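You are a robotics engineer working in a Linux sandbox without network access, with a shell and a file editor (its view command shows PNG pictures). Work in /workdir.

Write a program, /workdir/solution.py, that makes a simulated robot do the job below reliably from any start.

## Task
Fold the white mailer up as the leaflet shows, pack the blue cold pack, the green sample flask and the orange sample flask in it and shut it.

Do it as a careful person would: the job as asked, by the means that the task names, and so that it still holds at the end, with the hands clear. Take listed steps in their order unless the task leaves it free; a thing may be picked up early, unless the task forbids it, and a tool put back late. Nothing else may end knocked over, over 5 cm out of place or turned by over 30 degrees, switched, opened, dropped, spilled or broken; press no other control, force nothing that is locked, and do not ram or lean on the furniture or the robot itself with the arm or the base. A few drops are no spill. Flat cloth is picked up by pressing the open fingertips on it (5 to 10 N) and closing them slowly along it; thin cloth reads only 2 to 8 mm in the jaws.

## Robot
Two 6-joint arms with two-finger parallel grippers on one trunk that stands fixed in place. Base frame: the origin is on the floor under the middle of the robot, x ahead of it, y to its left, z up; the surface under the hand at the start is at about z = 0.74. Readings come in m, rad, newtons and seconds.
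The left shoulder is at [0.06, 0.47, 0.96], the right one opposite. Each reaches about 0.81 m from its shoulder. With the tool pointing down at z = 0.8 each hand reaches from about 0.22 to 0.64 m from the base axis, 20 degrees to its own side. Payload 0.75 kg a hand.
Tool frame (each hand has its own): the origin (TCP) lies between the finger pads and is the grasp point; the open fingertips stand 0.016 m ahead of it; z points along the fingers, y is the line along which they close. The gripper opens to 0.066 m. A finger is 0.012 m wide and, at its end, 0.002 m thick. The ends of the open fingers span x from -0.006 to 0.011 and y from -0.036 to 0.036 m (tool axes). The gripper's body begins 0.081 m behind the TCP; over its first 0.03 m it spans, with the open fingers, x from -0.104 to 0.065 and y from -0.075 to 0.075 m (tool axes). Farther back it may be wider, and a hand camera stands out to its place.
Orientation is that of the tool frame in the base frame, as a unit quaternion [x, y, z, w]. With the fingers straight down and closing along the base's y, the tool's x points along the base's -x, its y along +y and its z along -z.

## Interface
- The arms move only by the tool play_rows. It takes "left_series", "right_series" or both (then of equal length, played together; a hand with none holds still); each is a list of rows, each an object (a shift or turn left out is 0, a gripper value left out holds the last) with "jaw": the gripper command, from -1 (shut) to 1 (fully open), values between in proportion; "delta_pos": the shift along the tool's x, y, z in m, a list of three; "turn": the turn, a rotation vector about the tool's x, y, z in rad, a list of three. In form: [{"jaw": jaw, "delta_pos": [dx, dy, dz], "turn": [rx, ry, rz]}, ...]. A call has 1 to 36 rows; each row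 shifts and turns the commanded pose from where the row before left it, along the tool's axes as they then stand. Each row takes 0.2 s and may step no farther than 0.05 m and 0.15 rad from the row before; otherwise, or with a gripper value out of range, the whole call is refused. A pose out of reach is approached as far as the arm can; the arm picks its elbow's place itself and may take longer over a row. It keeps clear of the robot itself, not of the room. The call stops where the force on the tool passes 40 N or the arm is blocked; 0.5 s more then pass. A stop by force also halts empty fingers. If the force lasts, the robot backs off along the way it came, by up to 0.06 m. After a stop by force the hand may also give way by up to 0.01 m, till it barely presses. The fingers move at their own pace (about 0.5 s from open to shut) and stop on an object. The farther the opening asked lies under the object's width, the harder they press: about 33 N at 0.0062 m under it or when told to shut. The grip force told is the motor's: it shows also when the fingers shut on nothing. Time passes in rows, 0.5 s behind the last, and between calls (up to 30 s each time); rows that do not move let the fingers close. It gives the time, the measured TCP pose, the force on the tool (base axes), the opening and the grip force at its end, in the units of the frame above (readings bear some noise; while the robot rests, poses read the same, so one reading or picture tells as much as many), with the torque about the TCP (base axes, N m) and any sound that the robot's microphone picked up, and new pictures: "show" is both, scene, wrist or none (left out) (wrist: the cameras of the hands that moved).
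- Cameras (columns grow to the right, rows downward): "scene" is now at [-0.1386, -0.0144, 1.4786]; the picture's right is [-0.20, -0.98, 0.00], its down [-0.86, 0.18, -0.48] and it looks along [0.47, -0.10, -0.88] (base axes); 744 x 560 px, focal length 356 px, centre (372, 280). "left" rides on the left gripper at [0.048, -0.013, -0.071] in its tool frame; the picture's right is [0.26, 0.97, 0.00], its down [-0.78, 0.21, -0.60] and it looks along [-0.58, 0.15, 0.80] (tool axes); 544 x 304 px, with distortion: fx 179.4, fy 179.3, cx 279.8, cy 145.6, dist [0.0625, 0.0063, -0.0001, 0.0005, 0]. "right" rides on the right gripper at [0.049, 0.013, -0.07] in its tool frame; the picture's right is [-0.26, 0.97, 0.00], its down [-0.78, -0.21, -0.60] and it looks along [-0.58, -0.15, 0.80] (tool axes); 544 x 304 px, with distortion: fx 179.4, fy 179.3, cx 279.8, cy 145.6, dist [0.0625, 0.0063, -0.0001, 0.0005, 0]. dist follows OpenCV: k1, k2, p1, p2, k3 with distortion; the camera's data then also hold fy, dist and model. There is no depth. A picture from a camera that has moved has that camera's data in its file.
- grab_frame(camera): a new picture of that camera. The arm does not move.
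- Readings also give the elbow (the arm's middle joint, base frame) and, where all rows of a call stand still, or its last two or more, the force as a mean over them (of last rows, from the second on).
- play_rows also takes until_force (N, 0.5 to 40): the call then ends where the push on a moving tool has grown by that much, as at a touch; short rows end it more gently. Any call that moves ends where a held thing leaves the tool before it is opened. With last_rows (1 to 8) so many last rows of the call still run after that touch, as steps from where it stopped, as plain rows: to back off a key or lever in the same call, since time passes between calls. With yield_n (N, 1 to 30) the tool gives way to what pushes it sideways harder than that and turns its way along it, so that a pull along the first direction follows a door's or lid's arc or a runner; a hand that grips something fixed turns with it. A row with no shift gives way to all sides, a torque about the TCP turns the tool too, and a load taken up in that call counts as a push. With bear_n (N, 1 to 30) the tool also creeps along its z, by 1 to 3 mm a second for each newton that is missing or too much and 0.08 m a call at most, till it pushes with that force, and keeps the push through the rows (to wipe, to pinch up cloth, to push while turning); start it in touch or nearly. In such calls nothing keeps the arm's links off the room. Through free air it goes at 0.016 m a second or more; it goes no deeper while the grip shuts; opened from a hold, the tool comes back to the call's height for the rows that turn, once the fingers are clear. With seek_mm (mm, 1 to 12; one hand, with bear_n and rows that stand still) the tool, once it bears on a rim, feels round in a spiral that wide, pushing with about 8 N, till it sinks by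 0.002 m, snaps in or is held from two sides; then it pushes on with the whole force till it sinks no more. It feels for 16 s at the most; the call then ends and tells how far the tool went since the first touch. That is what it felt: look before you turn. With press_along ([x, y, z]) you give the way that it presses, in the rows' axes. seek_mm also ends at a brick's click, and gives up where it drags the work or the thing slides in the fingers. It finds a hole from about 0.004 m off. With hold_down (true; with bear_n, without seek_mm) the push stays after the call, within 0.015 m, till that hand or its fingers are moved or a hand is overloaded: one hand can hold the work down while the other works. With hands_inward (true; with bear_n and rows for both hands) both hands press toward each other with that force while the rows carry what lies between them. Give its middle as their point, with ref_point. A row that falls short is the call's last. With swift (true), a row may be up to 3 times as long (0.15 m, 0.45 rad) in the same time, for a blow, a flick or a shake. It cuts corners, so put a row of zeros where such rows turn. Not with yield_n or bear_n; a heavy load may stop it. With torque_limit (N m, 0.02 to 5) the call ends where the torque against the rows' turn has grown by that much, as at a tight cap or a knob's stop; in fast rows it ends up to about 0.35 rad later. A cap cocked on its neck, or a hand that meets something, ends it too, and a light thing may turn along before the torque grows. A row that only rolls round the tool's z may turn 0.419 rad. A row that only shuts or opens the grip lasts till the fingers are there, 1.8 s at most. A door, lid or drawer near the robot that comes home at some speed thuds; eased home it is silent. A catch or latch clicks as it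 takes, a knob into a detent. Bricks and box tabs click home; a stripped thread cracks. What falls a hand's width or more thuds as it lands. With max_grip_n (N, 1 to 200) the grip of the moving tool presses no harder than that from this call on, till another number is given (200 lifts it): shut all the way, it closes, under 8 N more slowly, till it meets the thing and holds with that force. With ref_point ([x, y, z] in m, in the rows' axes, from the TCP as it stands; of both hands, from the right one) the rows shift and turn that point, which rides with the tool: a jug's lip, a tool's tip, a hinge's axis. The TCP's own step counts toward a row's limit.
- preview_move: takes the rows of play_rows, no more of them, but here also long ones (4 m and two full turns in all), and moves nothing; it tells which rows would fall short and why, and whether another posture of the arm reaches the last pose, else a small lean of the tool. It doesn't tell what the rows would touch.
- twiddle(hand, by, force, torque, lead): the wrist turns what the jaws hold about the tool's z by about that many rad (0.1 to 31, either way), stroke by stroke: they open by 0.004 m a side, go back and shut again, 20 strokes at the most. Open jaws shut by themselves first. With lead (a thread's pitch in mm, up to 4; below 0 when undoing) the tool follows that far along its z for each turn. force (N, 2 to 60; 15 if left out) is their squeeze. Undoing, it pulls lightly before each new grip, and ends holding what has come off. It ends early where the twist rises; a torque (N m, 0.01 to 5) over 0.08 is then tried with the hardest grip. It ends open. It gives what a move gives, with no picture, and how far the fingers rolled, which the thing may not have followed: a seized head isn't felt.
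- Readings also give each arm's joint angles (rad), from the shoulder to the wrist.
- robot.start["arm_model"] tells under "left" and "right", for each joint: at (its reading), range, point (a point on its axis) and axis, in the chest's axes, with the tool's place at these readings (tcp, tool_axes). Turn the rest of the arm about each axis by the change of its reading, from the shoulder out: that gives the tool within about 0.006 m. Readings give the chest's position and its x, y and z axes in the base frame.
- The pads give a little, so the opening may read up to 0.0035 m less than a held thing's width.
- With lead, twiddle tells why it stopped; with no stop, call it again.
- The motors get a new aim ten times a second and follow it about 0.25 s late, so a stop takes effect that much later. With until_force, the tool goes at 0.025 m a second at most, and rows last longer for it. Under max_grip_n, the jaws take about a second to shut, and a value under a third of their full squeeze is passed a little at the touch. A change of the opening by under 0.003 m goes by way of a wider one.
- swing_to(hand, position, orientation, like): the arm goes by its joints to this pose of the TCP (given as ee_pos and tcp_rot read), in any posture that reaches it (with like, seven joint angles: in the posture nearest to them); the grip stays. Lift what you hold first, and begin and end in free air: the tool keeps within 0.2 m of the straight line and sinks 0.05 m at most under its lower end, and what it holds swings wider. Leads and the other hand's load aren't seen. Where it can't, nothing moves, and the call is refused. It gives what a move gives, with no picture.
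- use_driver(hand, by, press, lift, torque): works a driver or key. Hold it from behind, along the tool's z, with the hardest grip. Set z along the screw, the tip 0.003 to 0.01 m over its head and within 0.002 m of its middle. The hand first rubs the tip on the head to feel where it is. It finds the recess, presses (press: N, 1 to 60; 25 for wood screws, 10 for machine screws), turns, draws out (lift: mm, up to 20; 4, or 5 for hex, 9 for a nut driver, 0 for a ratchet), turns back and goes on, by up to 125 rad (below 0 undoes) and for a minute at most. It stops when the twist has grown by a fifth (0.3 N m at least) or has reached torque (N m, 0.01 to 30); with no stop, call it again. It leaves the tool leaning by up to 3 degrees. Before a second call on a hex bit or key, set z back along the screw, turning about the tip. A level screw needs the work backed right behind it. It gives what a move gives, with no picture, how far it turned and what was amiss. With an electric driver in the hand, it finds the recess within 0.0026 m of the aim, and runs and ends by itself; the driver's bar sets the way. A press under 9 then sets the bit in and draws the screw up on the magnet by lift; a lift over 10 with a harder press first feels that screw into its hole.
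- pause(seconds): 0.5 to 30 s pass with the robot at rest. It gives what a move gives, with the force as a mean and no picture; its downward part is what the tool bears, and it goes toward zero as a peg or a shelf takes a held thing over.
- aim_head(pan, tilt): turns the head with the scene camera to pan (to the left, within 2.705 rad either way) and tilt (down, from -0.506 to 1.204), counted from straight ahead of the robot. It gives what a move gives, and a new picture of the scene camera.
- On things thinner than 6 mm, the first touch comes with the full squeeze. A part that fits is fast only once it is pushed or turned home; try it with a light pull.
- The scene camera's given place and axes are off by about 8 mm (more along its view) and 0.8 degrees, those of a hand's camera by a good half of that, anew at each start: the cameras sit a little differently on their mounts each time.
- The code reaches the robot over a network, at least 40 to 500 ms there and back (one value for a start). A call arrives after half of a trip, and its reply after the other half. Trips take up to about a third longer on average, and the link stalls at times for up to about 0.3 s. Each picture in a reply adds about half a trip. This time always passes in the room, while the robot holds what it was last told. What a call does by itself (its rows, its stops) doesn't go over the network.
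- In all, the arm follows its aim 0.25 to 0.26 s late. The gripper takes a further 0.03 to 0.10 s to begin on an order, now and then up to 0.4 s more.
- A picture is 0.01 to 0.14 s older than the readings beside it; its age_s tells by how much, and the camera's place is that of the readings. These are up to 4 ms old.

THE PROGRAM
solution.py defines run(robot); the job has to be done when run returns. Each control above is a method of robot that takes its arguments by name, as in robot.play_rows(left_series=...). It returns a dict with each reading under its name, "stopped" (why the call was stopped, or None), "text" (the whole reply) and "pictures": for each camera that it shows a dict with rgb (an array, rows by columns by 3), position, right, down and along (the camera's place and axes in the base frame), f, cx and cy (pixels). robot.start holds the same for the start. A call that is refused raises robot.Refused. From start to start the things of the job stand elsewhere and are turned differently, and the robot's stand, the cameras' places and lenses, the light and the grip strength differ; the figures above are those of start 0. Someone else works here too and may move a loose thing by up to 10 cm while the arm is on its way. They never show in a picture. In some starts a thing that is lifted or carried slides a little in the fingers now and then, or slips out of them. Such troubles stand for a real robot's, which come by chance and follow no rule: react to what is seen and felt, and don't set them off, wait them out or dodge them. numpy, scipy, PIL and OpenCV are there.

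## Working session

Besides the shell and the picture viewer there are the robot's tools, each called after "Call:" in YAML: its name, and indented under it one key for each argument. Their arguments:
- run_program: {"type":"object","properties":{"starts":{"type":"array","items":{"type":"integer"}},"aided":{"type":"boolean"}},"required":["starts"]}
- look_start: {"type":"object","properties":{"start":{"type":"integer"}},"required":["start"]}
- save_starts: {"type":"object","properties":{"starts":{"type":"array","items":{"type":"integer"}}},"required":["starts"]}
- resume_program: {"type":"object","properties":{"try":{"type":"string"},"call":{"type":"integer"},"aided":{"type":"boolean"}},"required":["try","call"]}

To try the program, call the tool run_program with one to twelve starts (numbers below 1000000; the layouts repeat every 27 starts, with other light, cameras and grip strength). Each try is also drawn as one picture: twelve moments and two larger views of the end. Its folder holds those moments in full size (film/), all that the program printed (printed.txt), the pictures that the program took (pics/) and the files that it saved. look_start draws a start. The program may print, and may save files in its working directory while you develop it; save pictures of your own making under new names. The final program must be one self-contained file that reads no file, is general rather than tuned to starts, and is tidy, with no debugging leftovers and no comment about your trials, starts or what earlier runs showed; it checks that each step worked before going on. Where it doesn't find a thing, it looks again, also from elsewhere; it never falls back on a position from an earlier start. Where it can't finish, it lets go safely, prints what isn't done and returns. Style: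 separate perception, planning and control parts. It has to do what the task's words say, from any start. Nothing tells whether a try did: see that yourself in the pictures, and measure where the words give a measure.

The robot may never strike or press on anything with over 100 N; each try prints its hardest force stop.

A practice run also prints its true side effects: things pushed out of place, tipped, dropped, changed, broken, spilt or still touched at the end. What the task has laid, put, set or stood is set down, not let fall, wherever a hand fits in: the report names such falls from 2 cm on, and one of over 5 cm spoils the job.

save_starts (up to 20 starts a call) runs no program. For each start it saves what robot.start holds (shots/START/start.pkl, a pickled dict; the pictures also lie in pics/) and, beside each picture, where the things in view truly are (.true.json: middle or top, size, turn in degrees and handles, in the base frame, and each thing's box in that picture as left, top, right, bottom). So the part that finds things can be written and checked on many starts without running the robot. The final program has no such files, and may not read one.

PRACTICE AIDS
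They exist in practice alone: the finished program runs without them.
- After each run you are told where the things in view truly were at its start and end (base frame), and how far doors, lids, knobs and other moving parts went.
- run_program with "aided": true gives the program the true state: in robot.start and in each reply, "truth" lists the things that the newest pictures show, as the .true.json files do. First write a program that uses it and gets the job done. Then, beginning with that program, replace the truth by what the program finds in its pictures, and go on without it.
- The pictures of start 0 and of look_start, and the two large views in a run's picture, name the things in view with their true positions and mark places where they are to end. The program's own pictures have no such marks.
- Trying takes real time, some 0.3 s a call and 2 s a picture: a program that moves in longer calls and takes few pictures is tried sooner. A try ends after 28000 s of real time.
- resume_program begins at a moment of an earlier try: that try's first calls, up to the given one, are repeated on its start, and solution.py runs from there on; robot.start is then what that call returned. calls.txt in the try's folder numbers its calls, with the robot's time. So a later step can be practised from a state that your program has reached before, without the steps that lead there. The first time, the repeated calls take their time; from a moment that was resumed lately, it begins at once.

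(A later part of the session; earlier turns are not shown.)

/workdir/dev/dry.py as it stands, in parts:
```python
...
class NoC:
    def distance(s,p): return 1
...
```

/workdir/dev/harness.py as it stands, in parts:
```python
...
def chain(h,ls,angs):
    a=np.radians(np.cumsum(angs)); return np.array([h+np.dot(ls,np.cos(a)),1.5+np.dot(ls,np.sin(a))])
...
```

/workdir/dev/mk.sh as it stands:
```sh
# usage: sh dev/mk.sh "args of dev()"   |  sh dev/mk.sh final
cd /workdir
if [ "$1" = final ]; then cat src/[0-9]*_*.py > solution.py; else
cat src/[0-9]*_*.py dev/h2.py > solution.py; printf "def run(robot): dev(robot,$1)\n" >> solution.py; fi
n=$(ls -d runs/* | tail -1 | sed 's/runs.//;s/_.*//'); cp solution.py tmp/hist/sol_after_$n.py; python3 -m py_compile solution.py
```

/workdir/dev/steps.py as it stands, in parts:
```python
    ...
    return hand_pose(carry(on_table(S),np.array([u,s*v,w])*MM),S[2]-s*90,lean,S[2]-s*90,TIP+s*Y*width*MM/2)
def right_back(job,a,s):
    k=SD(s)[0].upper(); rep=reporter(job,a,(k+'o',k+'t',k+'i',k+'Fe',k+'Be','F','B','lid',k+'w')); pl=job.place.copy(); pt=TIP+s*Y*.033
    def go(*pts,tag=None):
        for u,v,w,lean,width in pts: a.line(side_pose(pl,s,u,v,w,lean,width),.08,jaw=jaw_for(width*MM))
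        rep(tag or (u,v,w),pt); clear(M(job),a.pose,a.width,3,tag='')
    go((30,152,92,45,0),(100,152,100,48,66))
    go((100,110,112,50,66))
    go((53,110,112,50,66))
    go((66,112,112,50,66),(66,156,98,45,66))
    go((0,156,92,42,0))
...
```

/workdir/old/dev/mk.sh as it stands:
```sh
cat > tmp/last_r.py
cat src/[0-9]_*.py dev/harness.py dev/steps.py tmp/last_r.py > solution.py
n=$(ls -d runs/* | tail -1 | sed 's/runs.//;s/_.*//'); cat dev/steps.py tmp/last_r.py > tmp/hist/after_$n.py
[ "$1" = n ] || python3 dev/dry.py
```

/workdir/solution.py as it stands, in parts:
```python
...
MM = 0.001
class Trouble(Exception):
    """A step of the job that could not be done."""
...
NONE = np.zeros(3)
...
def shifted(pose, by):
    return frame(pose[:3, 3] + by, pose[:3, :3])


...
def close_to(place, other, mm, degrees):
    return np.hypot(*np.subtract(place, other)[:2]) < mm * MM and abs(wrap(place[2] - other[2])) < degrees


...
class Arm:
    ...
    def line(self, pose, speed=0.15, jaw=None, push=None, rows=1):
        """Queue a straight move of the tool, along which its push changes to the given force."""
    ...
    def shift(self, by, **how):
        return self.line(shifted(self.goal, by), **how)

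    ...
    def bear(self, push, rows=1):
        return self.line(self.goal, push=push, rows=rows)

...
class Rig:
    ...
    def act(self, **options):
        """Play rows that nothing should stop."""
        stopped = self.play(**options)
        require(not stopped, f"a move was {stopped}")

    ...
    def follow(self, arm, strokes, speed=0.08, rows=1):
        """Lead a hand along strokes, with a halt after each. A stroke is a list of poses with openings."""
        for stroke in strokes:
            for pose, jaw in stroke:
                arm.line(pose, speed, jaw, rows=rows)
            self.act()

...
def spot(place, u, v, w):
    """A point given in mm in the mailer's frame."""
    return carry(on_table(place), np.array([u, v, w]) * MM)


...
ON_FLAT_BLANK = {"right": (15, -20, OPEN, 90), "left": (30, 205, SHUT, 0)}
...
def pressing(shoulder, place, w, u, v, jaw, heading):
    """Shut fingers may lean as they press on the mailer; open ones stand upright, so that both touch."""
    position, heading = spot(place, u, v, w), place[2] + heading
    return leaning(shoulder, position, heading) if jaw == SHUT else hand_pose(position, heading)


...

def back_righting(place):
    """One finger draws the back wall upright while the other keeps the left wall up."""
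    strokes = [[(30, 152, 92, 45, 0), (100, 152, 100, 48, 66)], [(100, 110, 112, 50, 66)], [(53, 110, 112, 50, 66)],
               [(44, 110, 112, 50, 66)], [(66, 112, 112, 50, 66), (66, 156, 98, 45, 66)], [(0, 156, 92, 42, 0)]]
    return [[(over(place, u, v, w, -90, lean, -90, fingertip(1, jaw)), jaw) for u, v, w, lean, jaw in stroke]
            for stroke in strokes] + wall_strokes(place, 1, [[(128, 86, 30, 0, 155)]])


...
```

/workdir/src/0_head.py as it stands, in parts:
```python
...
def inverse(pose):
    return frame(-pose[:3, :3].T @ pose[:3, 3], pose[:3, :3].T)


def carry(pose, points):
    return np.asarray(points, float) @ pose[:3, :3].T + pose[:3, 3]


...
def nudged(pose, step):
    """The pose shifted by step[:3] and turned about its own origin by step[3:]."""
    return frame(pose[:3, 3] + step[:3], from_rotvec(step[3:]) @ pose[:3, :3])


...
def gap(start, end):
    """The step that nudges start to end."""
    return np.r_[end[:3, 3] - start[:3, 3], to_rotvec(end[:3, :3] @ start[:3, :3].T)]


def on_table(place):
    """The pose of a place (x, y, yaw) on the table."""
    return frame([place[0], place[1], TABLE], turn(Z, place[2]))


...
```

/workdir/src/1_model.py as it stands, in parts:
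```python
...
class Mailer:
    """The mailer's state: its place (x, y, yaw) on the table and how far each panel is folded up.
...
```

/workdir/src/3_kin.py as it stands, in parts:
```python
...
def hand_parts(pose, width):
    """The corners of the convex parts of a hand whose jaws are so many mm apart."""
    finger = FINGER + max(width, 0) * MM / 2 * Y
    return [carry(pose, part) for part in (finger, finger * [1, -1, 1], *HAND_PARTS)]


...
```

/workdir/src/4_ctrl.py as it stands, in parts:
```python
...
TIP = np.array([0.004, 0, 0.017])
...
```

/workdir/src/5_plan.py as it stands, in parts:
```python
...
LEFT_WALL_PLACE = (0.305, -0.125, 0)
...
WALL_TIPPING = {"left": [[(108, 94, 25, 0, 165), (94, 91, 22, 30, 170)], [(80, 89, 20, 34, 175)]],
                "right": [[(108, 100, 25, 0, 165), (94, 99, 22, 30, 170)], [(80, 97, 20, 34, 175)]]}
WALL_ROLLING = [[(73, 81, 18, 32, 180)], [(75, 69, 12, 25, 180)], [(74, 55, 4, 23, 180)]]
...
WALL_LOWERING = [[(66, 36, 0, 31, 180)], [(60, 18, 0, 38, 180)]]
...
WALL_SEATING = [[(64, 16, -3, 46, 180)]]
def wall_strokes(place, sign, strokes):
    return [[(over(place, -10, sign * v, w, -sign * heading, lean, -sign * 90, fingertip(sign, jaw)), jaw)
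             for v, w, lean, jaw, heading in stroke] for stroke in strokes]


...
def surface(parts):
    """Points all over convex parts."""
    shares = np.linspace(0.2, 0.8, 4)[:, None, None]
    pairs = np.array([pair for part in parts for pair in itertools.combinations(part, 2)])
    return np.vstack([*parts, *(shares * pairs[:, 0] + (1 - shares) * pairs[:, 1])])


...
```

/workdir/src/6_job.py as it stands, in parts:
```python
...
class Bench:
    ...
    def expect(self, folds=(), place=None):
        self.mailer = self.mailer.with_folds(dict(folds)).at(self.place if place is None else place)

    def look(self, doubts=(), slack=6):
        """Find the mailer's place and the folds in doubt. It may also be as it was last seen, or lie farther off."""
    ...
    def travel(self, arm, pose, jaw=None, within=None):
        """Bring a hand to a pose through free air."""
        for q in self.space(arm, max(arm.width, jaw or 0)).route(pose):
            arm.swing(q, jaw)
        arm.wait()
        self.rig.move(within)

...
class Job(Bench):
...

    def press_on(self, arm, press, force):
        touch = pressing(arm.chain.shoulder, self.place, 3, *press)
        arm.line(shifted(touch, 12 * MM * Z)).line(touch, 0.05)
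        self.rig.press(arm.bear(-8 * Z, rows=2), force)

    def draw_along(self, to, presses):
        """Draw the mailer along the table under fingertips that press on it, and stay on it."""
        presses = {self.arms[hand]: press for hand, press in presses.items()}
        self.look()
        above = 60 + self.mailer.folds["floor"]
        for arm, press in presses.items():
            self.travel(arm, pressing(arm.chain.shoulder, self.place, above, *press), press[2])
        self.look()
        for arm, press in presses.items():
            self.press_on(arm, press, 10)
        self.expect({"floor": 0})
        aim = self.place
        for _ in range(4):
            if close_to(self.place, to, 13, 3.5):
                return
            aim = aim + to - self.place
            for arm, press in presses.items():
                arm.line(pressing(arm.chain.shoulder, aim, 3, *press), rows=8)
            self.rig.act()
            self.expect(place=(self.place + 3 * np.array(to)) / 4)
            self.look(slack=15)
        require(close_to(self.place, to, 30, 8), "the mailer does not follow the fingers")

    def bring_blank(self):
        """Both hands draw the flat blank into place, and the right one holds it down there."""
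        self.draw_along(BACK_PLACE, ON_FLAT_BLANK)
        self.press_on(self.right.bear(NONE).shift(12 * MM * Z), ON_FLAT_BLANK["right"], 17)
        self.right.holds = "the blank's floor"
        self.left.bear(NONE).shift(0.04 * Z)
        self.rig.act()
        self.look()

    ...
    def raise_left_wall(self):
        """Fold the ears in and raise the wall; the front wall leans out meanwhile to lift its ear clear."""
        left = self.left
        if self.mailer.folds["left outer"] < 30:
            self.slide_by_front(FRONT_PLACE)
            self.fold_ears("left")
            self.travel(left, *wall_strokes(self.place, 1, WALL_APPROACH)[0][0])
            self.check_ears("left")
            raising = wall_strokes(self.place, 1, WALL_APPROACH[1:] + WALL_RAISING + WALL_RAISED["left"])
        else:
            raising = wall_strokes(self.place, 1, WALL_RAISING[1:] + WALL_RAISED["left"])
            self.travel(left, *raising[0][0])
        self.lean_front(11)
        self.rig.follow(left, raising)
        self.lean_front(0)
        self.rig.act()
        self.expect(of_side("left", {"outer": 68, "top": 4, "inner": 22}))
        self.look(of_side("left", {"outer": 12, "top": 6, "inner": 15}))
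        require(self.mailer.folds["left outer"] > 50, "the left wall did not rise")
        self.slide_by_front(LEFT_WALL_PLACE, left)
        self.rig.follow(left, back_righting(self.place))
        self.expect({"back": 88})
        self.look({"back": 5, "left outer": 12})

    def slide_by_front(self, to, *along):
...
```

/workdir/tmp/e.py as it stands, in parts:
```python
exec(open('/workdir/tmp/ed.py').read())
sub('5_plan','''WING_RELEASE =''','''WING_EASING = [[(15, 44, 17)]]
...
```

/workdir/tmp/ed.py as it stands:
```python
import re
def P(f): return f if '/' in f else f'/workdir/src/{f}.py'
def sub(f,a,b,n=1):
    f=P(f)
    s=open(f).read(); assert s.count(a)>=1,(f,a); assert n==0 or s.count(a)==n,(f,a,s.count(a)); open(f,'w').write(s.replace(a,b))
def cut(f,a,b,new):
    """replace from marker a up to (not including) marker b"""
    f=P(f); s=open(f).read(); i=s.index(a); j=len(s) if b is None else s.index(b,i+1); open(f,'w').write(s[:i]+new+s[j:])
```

```bash
cd /workdir; python3 - <<'EOF'
exec(open('/workdir/tmp/ed.py').read())
cut('6_job','    def press_on(self, arm, press, force):','    def bring_blank(self):','''    def press_on(self, arm, press, force):
        touch = pressing(arm.chain.shoulder, self.place, 3, *press)
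        if arm.push.any():
            arm.bear(NONE).shift(12 * MM * Z)
        arm.line(shifted(touch, 12 * MM * Z)).line(touch, 0.05)
        self.rig.press(arm.bear(-8 * Z, rows=2), force)

    def draw_along(self, to, presses):
        """Draw the mailer along the table under pressing fingertips. Those that slide on it are set down anew."""
        presses = {self.arms[hand]: press for hand, press in presses.items()}
        self.look()
        above = 60 + self.mailer.folds["floor"]
        for arm, press in presses.items():
            self.travel(arm, pressing(arm.chain.shoulder, self.place, above, *press), press[2])
        self.look()
        for stroke in range(6):
            if any(np.linalg.norm(arm.tip - spot(self.place, *press[:2], 3)) > 0.018 for arm, press in presses.items()):
                for arm, press in presses.items():
                    self.press_on(arm, press, 11)
                self.expect({"floor": 0})
                aim = self.place
            if close_to(self.place, to, *((13, 3.5) if stroke < 5 else (30, 8))):
                return
            aim = aim + to - self.place
            for arm, press in presses.items():
                arm.line(pressing(arm.chain.shoulder, aim, 3, *press), rows=8)
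            self.rig.act()
            self.expect(place=(self.place + 3 * np.array(to)) / 4)
            self.look(slack=15)
        raise Trouble("the mailer does not follow the fingers")

''')
sub('6_job','''        self.press_on(self.right.bear(NONE).shift(12 * MM * Z), ON_FLAT_BLANK["right"], 17)
''','''        self.press_on(self.right, ON_FLAT_BLANK["right"], 17)
''')
sub('6_job','''        self.rig.follow(left, back_righting(self.place))
        self.expect({"back": 88})
        self.look({"back": 5, "left outer": 12})
''','''        self.right_back()

    def right_back(self):
        """Draw the back wall upright. While it leans out, its ear stands too high for a wall to roll over it."""
        further = 2
        for _ in range(3):
            self.rig.follow(self.left, back_righting(self.place, further))
            self.expect({"back": 87})
            self.look({"back": 5, "left outer": 12})
            if self.mailer.folds["back"] > 84.5:
                break
            further += min(2 * (88 - self.mailer.folds["back"]), 12)
''')
sub('6_job','right_back','draw_back_upright',0)
sub('5_plan','''def back_righting(place):
    """One finger draws the back wall upright while the other keeps the left wall up."""
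    strokes = [[(30, 152, 92, 45, 0), (100, 152, 100, 48, 66)], [(100, 110, 112, 50, 66)], [(53, 110, 112, 50, 66)],
               [(44, 110, 112, 50, 66)], [(66, 112, 112, 50, 66), (66, 156, 98, 45, 66)], [(0, 156, 92, 42, 0)]]
''','''def back_righting(place, further):
    """One finger draws the back wall upright, and so many mm further, while the other keeps the left wall up."""
    strokes = [[(30, 152, 92, 45, 0), (100, 152, 100, 48, 66)], [(100, 110, 112, 50, 66)],
               [(53 - further, 110, 112, 50, 66)], [(44 - further, 110, 112, 50, 66)],
               [(66, 112, 112, 50, 66), (66, 156, 98, 45, 66)], [(0, 156, 92, 42, 0)]]
''')
EOF
grep -n "aim = self.place" -B8 -A3 src/6_job.py | head -30; sh dev/mk.sh "stop=6"; sed -i 's/        further = 2$/        further = -10/' solution.py; grep -n "further = " solution.py
```

```text
251-        for arm, press in presses.items():
252-            self.travel(arm, pressing(arm.chain.shoulder, self.place, above, *press), press[2])
253-        self.look()
254-        for stroke in range(6):
255-            if any(np.linalg.norm(arm.tip - spot(self.place, *press[:2], 3)) > 0.018 for arm, press in presses.items()):
256-                for arm, press in presses.items():
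257-                    self.press_on(arm, press, 11)
258-                self.expect({"floor": 0})
259:                aim = self.place
260-            if close_to(self.place, to, *((13, 3.5) if stroke < 5 else (30, 8))):
261-                return
262-            aim = aim + to - self.place
2134:        further = -10
```

Call:
run_program:
  starts: [2013,2014,2009,2002]
  aided: true

```text
start 2013: the program ran to its end; ended at 354 s after 221 calls; force stops 0; side effects: sample box front is still touched; picture: runs/122_start2013/film.png
truly, at the start (base frame, m): white mailer middle [0.259, -0.212, 0.741], turned -75.0 degrees; blue cold pack middle [0.411, 0.067, 0.748], turned -23.0 degrees; white mailer inside top [0.263, -0.211, 0.743], turned -75.0 degrees; green sample flask middle [0.589, 0.0, 0.749], turned -82.0 degrees; orange sample flask middle [0.558, -0.398, 0.749], turned -108.0 degrees; white mailer right wall top middle [0.302, -0.379, 0.741], turned to 0.0 degrees (shut 90.0, open 0.0); white mailer right outer wall middle [0.292, -0.339, 0.741], turned to -0.0 degrees (shut 90.0, open 0.0); white mailer right inner wall middle [0.312, -0.417, 0.741], turned to 0.0 degrees (shut 90.0, open 0.0); white mailer right back ear middle [0.38, -0.301, 0.741], turned to 0.0 degrees (shut 90.0, open 0.0); white mailer left lid wing middle [0.416, -0.058, 0.741], turned to 0.0 degrees (shut 90.0, open 0.0); white mailer left back ear middle [0.322, -0.076, 0.741], turned to 0.0 degrees (shut 90.0, open 0.0); white mailer right front ear middle [0.196, -0.349, 0.741], turned to -0.0 degrees (shut 90.0, open 0.0); white mailer right lid wing middle [0.472, -0.271, 0.741], turned to 0.0 degrees (shut 90.0, open 0.0); white mailer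 back wall middle [0.353, -0.188, 0.741], turned to -0.0 degrees (shut 90.0, open 0.0); white mailer left inner wall middle [0.206, -0.007, 0.741], turned to 0.0 degrees (shut 90.0, open 0.0); white mailer left wall top middle [0.216, -0.046, 0.741], turned to 0.0 degrees (shut 90.0, open 0.0)
truly, at the end (base frame, m): white mailer middle [0.31, -0.122, 0.741], turned -88.0 degrees; blue cold pack middle [0.423, 0.118, 0.748], turned -23.0 degrees; white mailer inside top [0.314, -0.122, 0.743], turned -88.0 degrees; green sample flask middle [0.589, 0.0, 0.749], turned -82.0 degrees; orange sample flask middle [0.474, -0.471, 0.749], turned -108.0 degrees; white mailer left wall top middle [0.307, -0.032, 0.816], turned to 94.8 degrees (shut 90.0, open 0.0); white mailer right front ear middle [0.252, -0.24, 0.778], turned to 0.5 degrees (shut 90.0, open 0.0); white mailer front wall middle [0.249, -0.124, 0.779], turned to 86.8 degrees (shut 90.0, open 0.0); white mailer left lid wing middle [0.374, -0.01, 0.873], turned to 0.8 degrees (shut 90.0, open 0.0); white mailer left inner wall middle [0.307, -0.035, 0.779], turned to 85.3 degrees (shut 90.0, open 0.0); white mailer left outer wall middle [0.307, -0.029, 0.779], turned to 89.7 degrees (shut 90.0, open 0.0); white mailer left front ear middle [0.273, -0.033, 0.779], turned to 89.5 degrees (shut 90.0, open 0.0); white mailer left back ear middle [0.341, -0.031, 0.778], turned to 89.5 degrees (shut 90.0, open 0.0); white mailer right outer wall middle [0.314, -0.253, 0.742], turned to 0.4 degrees (shut 90.0, open 0.0); white mailer lid middle [0.378, -0.12, 0.874], turned to -5.3 degrees (shut 90.0, open 0.0); white mailer back wall middle [0.37, -0.12, 0.779], turned to 88.5 degrees (shut 90.0, open 0.0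)
truly, parts that move: white mailer right wall top turns from 90 (shut) to 0 (open) degrees: 0 at the start, -0.2 to 0 on the way, -0 at the end; white mailer right outer wall turns from 90 (shut) to 0 (open) degrees: -0 at the start, -0 to 2.1 on the way, 0.4 at the end; white mailer right inner wall turns from 90 (shut) to 0 (open) degrees: 0 at the start, -0.2 to 0 on the way, -0.2 at the end; white mailer right back ear turns from 90 (shut) to 0 (open) degrees: 0 at the start, -73.2 to 0.6 on the way, -30.8 at the end; white mailer left lid wing turns from 90 (shut) to 0 (open) degrees: 0 at the start, -9.2 to 1.1 on the way, 0.8 at the end; white mailer left back ear turns from 90 (shut) to 0 (open) degrees: 0 at the start, -73.2 to 141.8 on the way, 89.5 at the end; white mailer right front ear turns from 90 (shut) to 0 (open) degrees: -0 at the start, -0 to 0.5 on the way, 0.5 at the end; white mailer right lid wing turns from 90 (shut) to 0 (open) degrees: 0 at the start, 0 to 4.4 on the way, 0.7 at the end

start 2014: the program ran to its end; ended at 334 s after 238 calls; force stops 0; side effects: sample box front is still touched; picture: runs/122_start2014/film.png
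truly, at the start (base frame, m): white mailer middle [0.282, -0.19, 0.741], turned -74.0 degrees; blue cold pack middle [0.41, 0.106, 0.748], turned -11.0 degrees; white mailer inside top [0.286, -0.189, 0.743], turned -74.0 degrees; green sample flask middle [0.511, 0.045, 0.749], turned -74.0 degrees; orange sample flask middle [0.501, -0.394, 0.749], turned -79.0 degrees; white mailer left back ear middle [0.341, -0.051, 0.741], turned to 0.0 degrees (shut 90.0, open 0.0); white mailer left lid wing middle [0.434, -0.03, 0.741], turned to 0.0 degrees (shut 90.0, open 0.0); white mailer left wall top middle [0.234, -0.025, 0.741], turned to 0.0 degrees (shut 90.0, open 0.0); white mailer left outer wall middle [0.245, -0.064, 0.741], turned to -0.0 degrees (shut 90.0, open 0.0); white mailer left inner wall middle [0.222, 0.014, 0.741], turned to 0.0 degrees (shut 90.0, open 0.0); white mailer back wall middle [0.375, -0.162, 0.741], turned to -0.0 degrees (shut 90.0, open 0.0); white mailer lid middle [0.466, -0.136, 0.741], turned to -0.0 degrees (shut 90.0, open 0.0); white mailer right back ear middle [0.406, -0.274, 0.741], turned to 0.0 degrees (shut 90.0, open 0.0); white mailer right outer wall middle [0.319, -0.315, 0.741], turned to -0.0 degrees (shut 90.0, open 0.0); white mailer right wall top middle [0.331, -0.355, 0.741], turned to 0.0 degrees (shut 90.0, open 0.0); white mailer right inner wall middle [0.342, -0.393, 0.741], turned to 0.0 degrees (shut 90.0, open 0.0)
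truly, at the end (base frame, m): white mailer middle [0.295, -0.119, 0.742], turned -87.0 degrees; blue cold pack middle [0.41, 0.106, 0.748], turned -11.0 degrees; white mailer inside top [0.299, -0.119, 0.743], turned -87.0 degrees; green sample flask middle [0.511, 0.045, 0.749], turned -74.0 degrees; orange sample flask middle [0.463, -0.47, 0.749], turned -79.0 degrees; white mailer left wall top middle [0.291, -0.029, 0.816], turned to 94.1 degrees (shut 90.0, open 0.0); white mailer right front ear middle [0.241, -0.239, 0.778], turned to 0.6 degrees (shut 90.0, open 0.0); white mailer front wall middle [0.235, -0.122, 0.779], turned to 87.1 degrees (shut 90.0, open 0.0); white mailer left inner wall middle [0.291, -0.033, 0.779], turned to 85.4 degrees (shut 90.0, open 0.0); white mailer left lid wing middle [0.363, -0.006, 0.873], turned to 1.3 degrees (shut 90.0, open 0.0); white mailer left outer wall middle [0.291, -0.026, 0.779], turned to 89.6 degrees (shut 90.0, open 0.0); white mailer left back ear middle [0.326, -0.028, 0.779], turned to 89.5 degrees (shut 90.0, open 0.0); white mailer left front ear middle [0.257, -0.031, 0.779], turned to 89.5 degrees (shut 90.0, open 0.0); white mailer right outer wall middle [0.302, -0.25, 0.742], turned to 0.3 degrees (shut 90.0, open 0.0); white mailer lid middle [0.369, -0.116, 0.873], turned to -6.7 degrees (shut 90.0, open 0.0); white mailer back wall middle [0.356, -0.116, 0.779], turned to 86.8 degrees (shut 90.0, open 0.0)
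truly, parts that move: white mailer left back ear turns from 90 (shut) to 0 (open) degrees: 0 at the start, -67.6 to 138.2 on the way, 89.5 at the end; white mailer left lid wing turns from 90 (shut) to 0 (open) degrees: 0 at the start, -9.4 to 1.5 on the way, 1.3 at the end; white mailer left wall top turns from 90 (shut) to 0 (open) degrees: 0 at the start, -0.7 to 98.2 on the way, 94.1 at the end; white mailer left outer wall turns from 90 (shut) to 0 (open) degrees: -0 at the start, -0.6 to 90.4 on the way, 89.6 at the end; white mailer left inner wall turns from 90 (shut) to 0 (open) degrees: 0 at the start, -0.4 to 109.2 on the way, 85.4 at the end; white mailer back wall turns from 90 (shut) to 0 (open) degrees: -0 at the start, -0.2 to 160.1 on the way, 86.8 at the end; white mailer lid turns from 90 (shut) to 0 (open) degrees: -0 at the start, -24.5 to 12.2 on the way, -6.7 at the end; white mailer right back ear turns from 90 (shut) to 0 (open) degrees: 0 at the start, -67.6 to 0 on the way, -24.2 at the end

start 2009: the program ran to its end; ended at 334 s after 227 calls; force stops 0; side effects: sample box front is still touched; picture: runs/122_start2009/film.png
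truly, at the start (base frame, m): white mailer middle [0.284, -0.203, 0.741], turned -80.0 degrees; blue cold pack middle [0.348, 0.092, 0.748], turned -22.0 degrees; white mailer inside top [0.288, -0.203, 0.743], turned -80.0 degrees; green sample flask middle [0.458, 0.056, 0.749], turned -54.0 degrees; orange sample flask middle [0.501, -0.425, 0.749], turned -112.0 degrees; white mailer right back ear middle [0.397, -0.302, 0.741], turned to 0.0 degrees (shut 90.0, open 0.0); white mailer right outer wall middle [0.306, -0.333, 0.741], turned to -0.0 degrees (shut 90.0, open 0.0); white mailer right wall top middle [0.313, -0.373, 0.741], turned to 0.0 degrees (shut 90.0, open 0.0); white mailer right inner wall middle [0.32, -0.413, 0.741], turned to 0.0 degrees (shut 90.0, open 0.0); white mailer back wall middle [0.379, -0.187, 0.741], turned to -0.0 degrees (shut 90.0, open 0.0); white mailer left back ear middle [0.358, -0.073, 0.741], turned to 0.0 degrees (shut 90.0, open 0.0); white mailer left inner wall middle [0.248, 0.006, 0.741], turned to 0.0 degrees (shut 90.0, open 0.0); white mailer left wall top middle [0.255, -0.034, 0.741], turned to 0.0 degrees (shut 90.0, open 0.0); white mailer right front ear middle [0.21, -0.334, 0.741], turned to -0.0 degrees (shut 90.0, open 0.0); white mailer right lid wing middle [0.491, -0.28, 0.741], turned to 0.0 degrees (shut 90.0, open 0.0); white mailer left lid wing middle [0.454, -0.063, 0.741], turned to 0.0 degrees (shut 90.0, open 0.0)
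truly, at the end (base frame, m): white mailer middle [0.304, -0.125, 0.742], turned -88.0 degrees; blue cold pack middle [0.417, 0.109, 0.748], turned -22.0 degrees; white mailer inside top [0.308, -0.125, 0.743], turned -88.0 degrees; green sample flask middle [0.487, 0.05, 0.749], turned -75.0 degrees; orange sample flask middle [0.47, -0.476, 0.749], turned -112.0 degrees; white mailer left wall top middle [0.301, -0.035, 0.816], turned to 94.8 degrees (shut 90.0, open 0.0); white mailer right front ear middle [0.248, -0.244, 0.778], turned to 0.5 degrees (shut 90.0, open 0.0); white mailer front wall middle [0.243, -0.128, 0.779], turned to 87.2 degrees (shut 90.0, open 0.0); white mailer left lid wing middle [0.368, -0.013, 0.873], turned to 0.7 degrees (shut 90.0, open 0.0); white mailer left inner wall middle [0.301, -0.039, 0.779], turned to 85.3 degrees (shut 90.0, open 0.0); white mailer left outer wall middle [0.301, -0.032, 0.779], turned to 89.7 degrees (shut 90.0, open 0.0); white mailer left front ear middle [0.267, -0.037, 0.779], turned to 89.5 degrees (shut 90.0, open 0.0); white mailer left back ear middle [0.334, -0.034, 0.778], turned to 89.5 degrees (shut 90.0, open 0.0); white mailer lid middle [0.372, -0.123, 0.873], turned to -8.1 degrees (shut 90.0, open 0.0); white mailer right outer wall middle [0.309, -0.256, 0.742], turned to 0.2 degrees (shut 90.0, open 0.0); white mailer back wall middle [0.363, -0.123, 0.779], turned to 89.7 degrees (shut 90.0, open 0.0)
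truly, parts that move: white mailer right back ear turns from 90 (shut) to 0 (open) degrees: 0 at the start, -73.9 to 0 on the way, -28.1 at the end; white mailer right outer wall turns from 90 (shut) to 0 (open) degrees: -0 at the start, -0 to 2.3 on the way, 0.2 at the end; white mailer right wall top turns from 90 (shut) to 0 (open) degrees: 0 at the start, -0.2 to 0.1 on the way, 0.1 at the end; white mailer right inner wall turns from 90 (shut) to 0 (open) degrees: 0 at the start, -0.2 to 0 on the way, -0.2 at the end; white mailer back wall turns from 90 (shut) to 0 (open) degrees: -0 at the start, -0.8 to 161.5 on the way, 89.7 at the end; white mailer left back ear turns from 90 (shut) to 0 (open) degrees: 0 at the start, -73.9 to 136.9 on the way, 89.5 at the end; white mailer left inner wall turns from 90 (shut) to 0 (open) degrees: 0 at the start, 0 to 109.4 on the way, 85.3 at the end; white mailer left wall top turns from 90 (shut) to 0 (open) degrees: 0 at the start, -0.9 to 98 on the way, 94.8 at the end

start 2002: the program ran to its end; ended at 366 s after 223 calls; force stops 0; side effects: sample box front is still touched; picture: runs/122_start2002/film.png
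truly, at the start (base frame, m): white mailer middle [0.281, -0.23, 0.741], turned -76.0 degrees; blue cold pack middle [0.406, 0.099, 0.748], turned -18.0 degrees; white mailer inside top [0.285, -0.229, 0.743], turned -76.0 degrees; green sample flask middle [0.523, 0.026, 0.749], turned -53.0 degrees; orange sample flask middle [0.431, -0.425, 0.749], turned -99.0 degrees; white mailer left inner wall middle [0.231, -0.024, 0.741], turned to 0.0 degrees (shut 90.0, open 0.0); white mailer left wall top middle [0.24, -0.063, 0.741], turned to 0.0 degrees (shut 90.0, open 0.0); white mailer left outer wall middle [0.25, -0.103, 0.741], turned to -0.0 degrees (shut 90.0, open 0.0); white mailer left back ear middle [0.346, -0.094, 0.741], turned to 0.0 degrees (shut 90.0, open 0.0); white mailer left lid wing middle [0.441, -0.077, 0.741], turned to 0.0 degrees (shut 90.0, open 0.0); white mailer right inner wall middle [0.332, -0.436, 0.741], turned to 0.0 degrees (shut 90.0, open 0.0); white mailer right wall top middle [0.322, -0.397, 0.741], turned to 0.0 degrees (shut 90.0, open 0.0); white mailer right back ear middle [0.401, -0.32, 0.741], turned to 0.0 degrees (shut 90.0, open 0.0); white mailer right outer wall middle [0.312, -0.357, 0.741], turned to -0.0 degrees (shut 90.0, open 0.0); white mailer back wall middle [0.375, -0.207, 0.741], turned to -0.0 degrees (shut 90.0, open 0.0); white mailer right lid wing middle [0.493, -0.291, 0.741], turned to 0.0 degrees (shut 90.0, open 0.0)
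truly, at the end (base frame, m): white mailer middle [0.301, -0.124, 0.742], turned -89.0 degrees; blue cold pack middle [0.417, 0.112, 0.748], turned -18.0 degrees; white mailer inside top [0.305, -0.124, 0.743], turned -89.0 degrees; green sample flask middle [0.523, 0.026, 0.749], turned -53.0 degrees; white mailer left wall top middle [0.299, -0.034, 0.816], turned to 94.8 degrees (shut 90.0, open 0.0); white mailer front wall middle [0.239, -0.125, 0.779], turned to 86.1 degrees (shut 90.0, open 0.0); white mailer right front ear middle [0.242, -0.242, 0.778], turned to 0.7 degrees (shut 90.0, open 0.0); white mailer left inner wall middle [0.299, -0.037, 0.779], turned to 85.3 degrees (shut 90.0, open 0.0); white mailer left lid wing middle [0.366, -0.013, 0.873], turned to 0.5 degrees (shut 90.0, open 0.0); white mailer left outer wall middle [0.299, -0.031, 0.779], turned to 89.7 degrees (shut 90.0, open 0.0); white mailer left front ear middle [0.264, -0.035, 0.78], turned to 89.5 degrees (shut 90.0, open 0.0); white mailer left back ear middle [0.332, -0.033, 0.778], turned to 89.5 degrees (shut 90.0, open 0.0); white mailer lid middle [0.368, -0.123, 0.873], turned to -7.5 degrees (shut 90.0, open 0.0); white mailer right outer wall middle [0.303, -0.255, 0.742], turned to 0.4 degrees (shut 90.0, open 0.0); white mailer back wall middle [0.36, -0.123, 0.779], turned to 89.9 degrees (shut 90.0, open 0.0); white mailer right back ear middle [0.375, -0.236, 0.778], turned to -28.6 degrees (shut 90.0, open 0.0)
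truly, parts that move: white mailer left inner wall turns from 90 (shut) to 0 (open) degrees: 0 at the start, 0 to 110.2 on the way, 85.3 at the end; white mailer left wall top turns from 90 (shut) to 0 (open) degrees: 0 at the start, -1.3 to 97.8 on the way, 94.8 at the end; white mailer left outer wall turns from 90 (shut) to 0 (open) degrees: -0 at the start, -0.4 to 90.4 on the way, 89.7 at the end; white mailer left back ear turns from 90 (shut) to 0 (open) degrees: 0 at the start, -73.7 to 142.3 on the way, 89.5 at the end; white mailer left lid wing turns from 90 (shut) to 0 (open) degrees: 0 at the start, -12.4 to 1.1 on the way, 0.5 at the end; white mailer right inner wall turns from 90 (shut) to 0 (open) degrees: 0 at the start, -0.2 to 0 on the way, -0.2 at the end; white mailer right wall top turns from 90 (shut) to 0 (open) degrees: 0 at the start, -0.2 to 0.1 on the way, 0 at the end; white mailer right back ear turns from 90 (shut) to 0 (open) degrees: 0 at the start, -73.7 to 0.1 on the way, -28.6 at the end
```

```bash
cd /workdir; for d in runs/122_*; do echo -n "$d: "; grep -E "^L.*bring_blank" $d/log.txt | sed -E 's/.*draw_along |.*bring_blank //; s/ err.*//' | tr '\n' ' '; echo; grep -E "^T|^L.*upright|^L.*roll_wall|^S END" $d/log.txt | cut -c1-200; done
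```

```text
runs/122_start2002: (282 -229 14.2) (282 -229 14.2) (299 -221 2.8) (304 -219 -0.6) (307 -217 -4.1) (309 -217 -4.7) 
L #182 t310 fold_left_wall>raise_left_wall>draw_back_upright (311 -124 0.4) err (2 0 -0.3) B=90/91 Lo=66/68 mis 0.001 | LFe=88 LBe=88
L #191 t322 fold_left_wall>roll_wall (309 -125 -0.9) err (2 1 -0.8) B=89/90 mis 0.0 | Lt=98 Li=56
S END ck#222 t366 real 288 (301 -123 1.4) F=86 B=90 LBe=90 Lo=90 Lt=95 Li=85 lid=-8
runs/122_start2009: (279 -201 9.8) (279 -201 9.8) (294 -208 1.9) (300 -212 -1.9) (305 -215 -4.6) (306 -216 -4.8) 
L #184 t280 fold_left_wall>raise_left_wall>draw_back_upright (313 -126 -0.2) err (2 0 0.0) B=90/91 Lo=66/67 mis 0.001 | LFe=88 LBe=88
L #193 t290 fold_left_wall>roll_wall (310 -127 -1.1) err (2 0 -0.5) B=89/90 mis 0.0 | Lt=98 Li=56
S END ck#226 t334 real 275 (300 -123 2.0) F=87 B=90 LFe=90 LBe=90 Lo=90 Lt=95 Li=85 lid=-8
runs/122_start2013: (251 -214 14.6) (251 -214 14.5) (294 -214 0.5) (302 -215 -3.1) (302 -215 -3.2) 
L #180 t297 fold_left_wall>raise_left_wall>draw_back_upright (313 -124 0.1) err (1 2 0.2) B=90/91 Lo=67/68 mis 0.001 | LFe=88 LBe=88
L #189 t309 fold_left_wall>roll_wall (310 -124 -0.8) err (1 2 -0.7) B=89/90 mis 0.0 | Lt=98 Li=56
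S END ck#220 t354 real 283 (303 -124 1.5) F=87 B=88 LFe=90 LBe=90 Lo=90 Lt=95 Li=85 lid=-5
runs/122_start2014: (285 -191 16.3) (285 -191 16.2) (302 -212 2.8) (305 -216 -0.8) (308 -218 -4.1) (309 -219 -4.3) (308 -218 -3.8) (308 -218 -3.8) (308 -218 -3.8) 
T #66 TROUBLE take_handle>bend_left_end: the blank's end has slipped off the finger
L #197 t287 fold_left_wall>raise_left_wall>draw_back_upright (312 -125 0.0) err (3 0 -0.9) B=87/88 Lo=68/67 mis 0.003 | LFe=88 LBe=87 Li=26
L #206 t297 fold_left_wall>roll_wall (310 -125 -1.0) err (3 0 -1.3) B=86/87 mis 0.0 | Lt=98 Li=54
S END ck#237 t333 real 282 (297 -121 2.9) F=87 B=87 LFe=90 LBe=90 Lo=90 Lt=94 Li=85 lid=-7
```

```bash
cd /workdir; grep -n "upright" -B1 -A1 runs/122_start2013/log.txt | cut -c1-170; grep -n "further" solution.py; awk '/step 2/,/step 3/' runs/122_start2014/log.txt | cut -c1-170 | sed -n 14,60p
```

```text
166-L #172 t285 fold_left_wall>raise_left_wall>slide_by_front (313 -126 -0.2) err (1 -0 0.3) mis 0.001 | LFe=88 LBe=84 Lo=67
167: #173 raise_left_wall>draw_back_upright L12 [67 152 101] e[0 0 1] F[-6 5 3] w66.2 
168: #174 raise_left_wall>draw_back_upright L3 [68 111 112] e[1 1 0] F[-6 7 2] w66.2 
169: #175 raise_left_wall>draw_back_upright L3 [34 112 111] e[4 2 -1] F[8 -6 -4] w66.1 
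170: #176 raise_left_wall>draw_back_upright L1 [26 112 111] e[5 2 -1] F[8 -5 -4] w66.2 
171: #177 raise_left_wall>draw_back_upright L4 [33 155 97] e[0 -1 -1] F[6 -7 -6] w66.2 
172: #178 raise_left_wall>draw_back_upright L3 [1 155 92] e[1 -1 0] F[6 -6 -6] w0.0 
173: #179 raise_left_wall>draw_back_upright L9 [-10 129 86] e[0 1 0] F[-4 7 3] w0.0 
174:L #180 t297 fold_left_wall>raise_left_wall>draw_back_upright (313 -124 0.1) err (1 2 0.2) B=90/91 Lo=67/68 mis 0.001 | LFe=88 LBe=88
175- #181 fold_left_wall R3 [-64 -63 39] e[1 -9 -4] F[6 4 2] w2.0 
1317:def back_righting(place, further):
1318:    """One finger draws the back wall upright, and so many mm further, while the other keeps the left wall up."""
1320:               [(53 - further, 110, 112, 50, 66)], [(44 - further, 110, 112, 50, 66)],
2134:        further = -10
2136:            self.rig.follow(self.left, back_righting(self.place, further))
2141:            further += min(2 * (88 - self.mailer.folds["back"]), 12)
L #52 t83 take_handle>bring_blank>draw_along (305 -216 -0.8) err (1 -0 -0.3) mis 0.0 |
 #53 bring_blank>draw_along L8 [49 195 3] e[-13 -7 0] F[-10 10 14] w0.0 R8 [10 -21 3] e[3 -4 0] F[4 0 4] w65.8 
L #54 t85 take_handle>bring_blank>draw_along (308 -218 -4.1) err (1 -0 -0.3) mis 0.0 |
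 #55 bring_blank>press_on R7 [18 -23 3] e[3 -3 0] F[-3 -3 14] w66.0 
 #56 take_handle>bring_blank L3 [48 210 38] e[1 3 -5] F[1 -2 -5] w0.0 
L #57 t89 take_handle>bring_blank (309 -219 -4.3) err (0 -1 -0.6) mis 0.0 |
 #58 bend_left_end>travel L3 [-1 222 43] e[-1 -1 -3] F[9 -11 -4] w66.0 
 #59 bend_left_end>feel_table L2 [0 221 14] e[0 -2 2] F[2 -2 4] w66.0 
 #60 bend_left_end>feel_table L2 [-1 224 6] e[-1 1 0] F[-8 9 7] w66.0 
 #61 take_handle>bend_left_end L3 [-2 216 6] e[-2 0 0] F[-7 26 12] w66.1 R3 [17 -20 3] e[3 0 0] F[-3 -12 16] w66.0 
 #62 take_handle>bend_left_end L3 [-3 215 11] e[-3 1 -11] F[1 14 -7] w66.0 
 #63 take_handle>bend_left_end L3 [-3 202 43] e[-3 -2 -3] F[2 4 -4] w66.0 
 #64 take_handle>bend_left_end L3 [-18 171 63] e[-18 -18 3] F[-7 13 1] w66.0 
 #65 take_handle>bend_left_end L2 [2 200 68] e[2 1 -3] F[7 -13 -2] w66.0 R2 [16 -15 3] e[2 5 0] F[-4 2 10] w66.2 
L #66 t98 take_handle>bend_left_end (308 -217 -3.8) err (0 -1 -0.2) Li=1/-0 mis 0.0 |
T #66 TROUBLE take_handle>bend_left_end: the blank's end has slipped off the finger
 #67 stand_clear>let_go L5 [5 210 124] e[0 1 -3] F[-1 0 -4] w66.0 
 #68 rest>travel L7 [-16 420 221] e[0 3 1] F[6 -8 1] w66.0 
 #69 stand_clear>let_go R4 [17 -19 62] e[1 -2 -1] F[-1 -1 -6] w66.2 
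 #70 rest>travel R11 [67 -230 210] e[-1 -1 0] F[0 0 -6] w66.2 
L #71 t106  (308 -218 -3.8) err (-0 -0 -0.1) Lo=-0/nan Lt=-1/nan Li=1/-0 mis 0.0 |
L #72 t106 take_handle>bring_blank>draw_along (308 -218 -3.8) err (-0 -0 -0.1) mis 0.0 |
 #73 draw_along>travel R12 [15 -20 59] e[0 0 -1] F[1 1 4] w66.2 
 #74 draw_along>travel L8 [32 205 58] e[2 0 -2] F[-9 14 1] w0.0 
L #75 t111 take_handle>bring_blank>draw_along (308 -218 -3.8) err (0 -1 -0.3) mis 0.0 |
 #76 draw_along>press_on R6 [18 -21 3] e[3 -1 0] F[0 2 12] w65.7 
 #77 draw_along>press_on L6 [31 206 3] e[1 1 0] F[3 -5 12] w0.0 
 #78 bring_blank>press_on R7 [18 -23 3] e[3 -3 0] F[4 2 14] w66.1 
 #79 bring_blank>press_on R1 [18 -23 3] e[3 -3 0] F[2 1 14] w66.0 
 #80 bring_blank>press_on R1 [18 -23 3] e[3 -3 0] F[0 -1 18] w65.7 
 #81 take_handle>bring_blank L3 [29 208 39] e[-1 3 -4] F[-1 0 -5] w0.0 
L #82 t120 take_handle>bring_blank (308 -218 -3.8) err (0 -1 -0.3) mis 0.0 |
 #83 bend_left_end>travel L3 [1 223 43] e[1 0 -3] F[6 -13 -4] w66.2 
 #84 bend_left_end>feel_table L2 [0 223 16] e[0 0 4] F[1 -2 4] w66.2 
 #85 bend_left_end>feel_table L1 [0 223 9] e[0 0 -3] F[-1 2 2] w66.2 
 #86 bend_left_end>feel_table L2 [0 222 5] e[0 -1 -1] F[-7 11 9] w66.2 
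 #87 take_handle>bend_left_end L3 [-1 216 6] e[-1 0 0] F[-7 24 13] w66.2 R3 [18 -23 3] e[3 -3 0] F[5 -10 22] w65.3 
 #88 take_handle>bend_left_end L3 [-1 216 13] e[-1 1 -9] F[3 15 -7] w66.2 
 #89 take_handle>bend_left_end L3 [-1 207 42] e[-1 3 -4] F[-2 21 3] w66.3 
 #90 take_handle>bend_left_end L3 [-2 183 69] e[-2 -8 6] F[-6 16 7] w66.2 
 #91 take_handle>bend_left_end L2 [0 199 69] e[0 -2 -5] F[8 -13 -3] w66.2 R2 [18 -23 3] e[3 -3 0] F[3 2 17] w66.0 
L #92 t130 take_handle>bend_left_end (308 -217 -3.7) err (0 -0 -0.4) Li=17/18 mis 0.0 |
 #93 take_handle>feel_table L3 [0 227 19] e[0 -1 -2] F[6 -9 -5] w66.2 
 #94 take_handle>feel_table L2 [0 227 16] e[0 -1 1] F[-2 1 10] w65.4 
 #95 take_handle L2 [1 217 16] e[1 0 0] F[-5 15 12] w66.0 
 #96 take_handle L2 [-5 210 31] e[-5 -6 0] F[6 -9 -5] w66.0 
 #97 take_handle L2 [-2 207 37] e[-2 -3 1] F[0 -1 4] w66.0 
```

```bash
cd /workdir; cat dev/lib.py; cat src/3_kin.py | sed -n 1,45p; cat > tmp/br.py <<'EOF'
exec(open('/workdir/dev/lib.py').read())
pl=np.array(LEFT_WALL_PLACE,float)
m=Mailer(pl,{'back':91,'lid':-6,'front':90,'left outer':67,'left top':4,'left inner':22,'left back ear':88,'left front ear':88})
st=[s for k in back_righting(pl,-10)+wall_strokes(pl,1,WALL_TIPPING['left']+WALL_ROLLING+WALL_LOWERING+WALL_SEATING) for s in k]
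for (a,ja),(b,jb) in zip(st,st[1:]):
    o=[]
    for k in np.linspace(0,1,7):
        P=surface(hand_parts(nudged(a,k*gap(a,b)),ja+(jb-ja)*k))
        d=np.minimum(m.distance('left wing',P),m.distance('lid',P)); i=d.argmin()
        o.append(f"{d[i]*1e3:.0f}")
    print((carry(inverse(on_table(pl)),carry(b,TIP))*1e3).round(),jb,' '.join(o),(carry(inverse(on_table(pl)),P[i])*1e3).round())
EOF
sh dev/mk.sh ""; python3 tmp/br.py
```

```text
import sys,os,pickle,glob,json,numpy as np
exec(compile(''.join(open(f).read() for f in sorted(glob.glob('/workdir/src/[0-9]*_*.py'))),'all','exec'),globals())
np.set_printoptions(precision=2,suppress=True,linewidth=200)
def chains(n=13):
    S=pickle.load(open(f'/workdir/shots/{n}/start.pkl','rb')); return {h:Chain(S,h) for h in HANDS}


# ----------------------------------------------------------------------------------------
# Kinematics
# ----------------------------------------------------------------------------------------

def block(xs, ys, depths):
    """The corners of a block in the tool's frame, given in mm and by depth behind the fingertips."""
    return np.array([[x, y, 17 - depth] for x in xs for y in ys for depth in depths]) * MM


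FINGER = np.vstack([block((-1, 9), (0, 2.4), [0]), block((-27, 27), (0, 28), [64, 89])])
HAND_PARTS = [block((-23, 23), (-75, 75), (89, 117)), block((40, 63), (-25, 25), (87, 107)),
              block((-120, -23), (-25, 25), (107, 152)), block((-32, 32), (-32, 32), (117, 240))]


def hand_parts(pose, width):
    """The corners of the convex parts of a hand whose jaws are so many mm apart."""
    finger = FINGER + max(width, 0) * MM / 2 * Y
    return [carry(pose, part) for part in (finger, finger * [1, -1, 1], *HAND_PARTS)]


class Chain:
    """One arm's joints, and how far its hand truly lies from where the motors read it."""

    JOINTS = [0, 1, 3, 4, 5, 6]
    # Spread of the errors: joint zeros, shoulder shift, tool shift and tool turn.
    ERROR_SPREAD = np.r_[0.03, 0.01, 0.01, 0.05, 0.035, 0.04, [0.003] * 3, [0.0012] * 3, 0.004, 0.004, 0.01]

    def __init__(self, start, hand):
        model, chest = start["arm_model"][hand], np.array(start["chest position"])
        self.zero = np.array(model["at"])[self.JOINTS]
        self.limits = np.array(model["range"])[self.JOINTS]
        self.points = np.array(model["point"])[self.JOINTS] + chest
        self.axes = unit(np.array(model["axis"])[self.JOINTS])
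        axes = Rotation.from_matrix(np.array(model["tool_axes"]).T).as_matrix()
        self.tool = frame(model["tcp"] + chest, axes)
        self.shoulder = self.points[1]
        self.error = np.zeros(len(self.ERROR_SPREAD))

    def links(self, q):
        """The read pose of the tool at joint angles q, its Jacobian and the joints' places."""
        rotation, shift = np.eye(3), np.zeros(3)
        axes, points = np.empty((6, 3)), np.empty((6, 3))
        for i in range(6):
[ 67. 152. 100.] 66 22 15 13 13 19 28 28 [ 34. 149. 104.]
[ 67. 110. 112.] 66 28 26 25 25 25 25 25 [ 34. 113. 108.]
[ 30. 110. 112.] 66 25 27 21 15 8 2 -1 [ 64. 129. 149.]
[ 21. 110. 112.] 66 -1 -1 -1 -1 -1 -1 -1 [ 62. 120. 120.]
[ 33. 112. 112.] 66 -1 -1 -1 -1 -1 -1 -1 [ 66. 135. 165.]
[ 33. 156.  98.] 66 -1 -1 1 2 3 9 16 [ 66. 158. 114.]
[  0. 156.  92.] 0 16 16 17 22 30 38 46 [ 28. 176. 160.]
[-10. 128.  86.] 0 46 31 26 21 20 24 29 [ 54. 173. 160.]
[-10. 108.  94.] 0 29 23 18 13 13 14 15 [ 53. 137. 177.]
[-13. 108.  85.] 30 15 15 14 14 14 14 15 [ 50. 127. 172.]
[-11.  96.  83.] 34 15 15 15 15 15 15 15 [ 49. 107. 172.]
[-10.  88.  76.] 32 15 15 15 15 15 14 14 [ 49. 139. 151.]
[-10.  87.  66.] 25 14 14 14 13 13 13 13 [ 49. 130. 146.]
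[-10.  85.  54.] 23 13 13 13 13 13 13 13 [ 49. 116. 139.]
[-10.  82.  36.] 31 13 12 12 12 12 11 11 [ 49. 107. 123.]
[-10.  79.  18.] 38 11 11 11 10 10 10 10 [ 49. 104. 105.]
[-10.  87.  17.] 46 10 10 10 10 10 9 9 [ 49.  57. 103.]
```

```bash
cd /workdir; python3 - <<'EOF'
exec(open('/workdir/tmp/ed.py').read())
sub('5_plan','''               [(53 - further, 110, 112, 50, 66)], [(44 - further, 110, 112, 50, 66)],
               [(66, 112, 112, 50, 66), (66, 156, 98, 45, 66)], [(0, 156, 92, 42, 0)]]''','''               [(62 - further, 110, 112, 50, 66)], [(53 - further, 110, 112, 50, 66)],
               [(68, 112, 112, 50, 66), (68, 156, 98, 45, 66)], [(-4, 156, 92, 42, 0)]]''')
sub('6_job','''        further = 2
        for _ in range(3):
''','''        for further in (0, 4, 10):
''')
sub('6_job','''                break
            further += min(2 * (88 - self.mailer.folds["back"]), 12)
''','''                return
''')
EOF
sh dev/mk.sh ""; grep -n "def draw_back_upright" -A10 src/6_job.py
```

```text
614:    def draw_back_upright(self):
615-        """Draw the back wall upright. While it leans out, its ear stands too high for a wall to roll over it."""
616-        for further in (0, 4, 10):
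617-            self.rig.follow(self.left, back_righting(self.place, further))
618-            self.expect({"back": 87})
619-            self.look({"back": 5, "left outer": 12})
620-            if self.mailer.folds["back"] > 84.5:
621-                return
622-
623-    def slide_by_front(self, to, *along):
624-        """Slide the mailer by its front wall, while the other hand may go along with it."""
```

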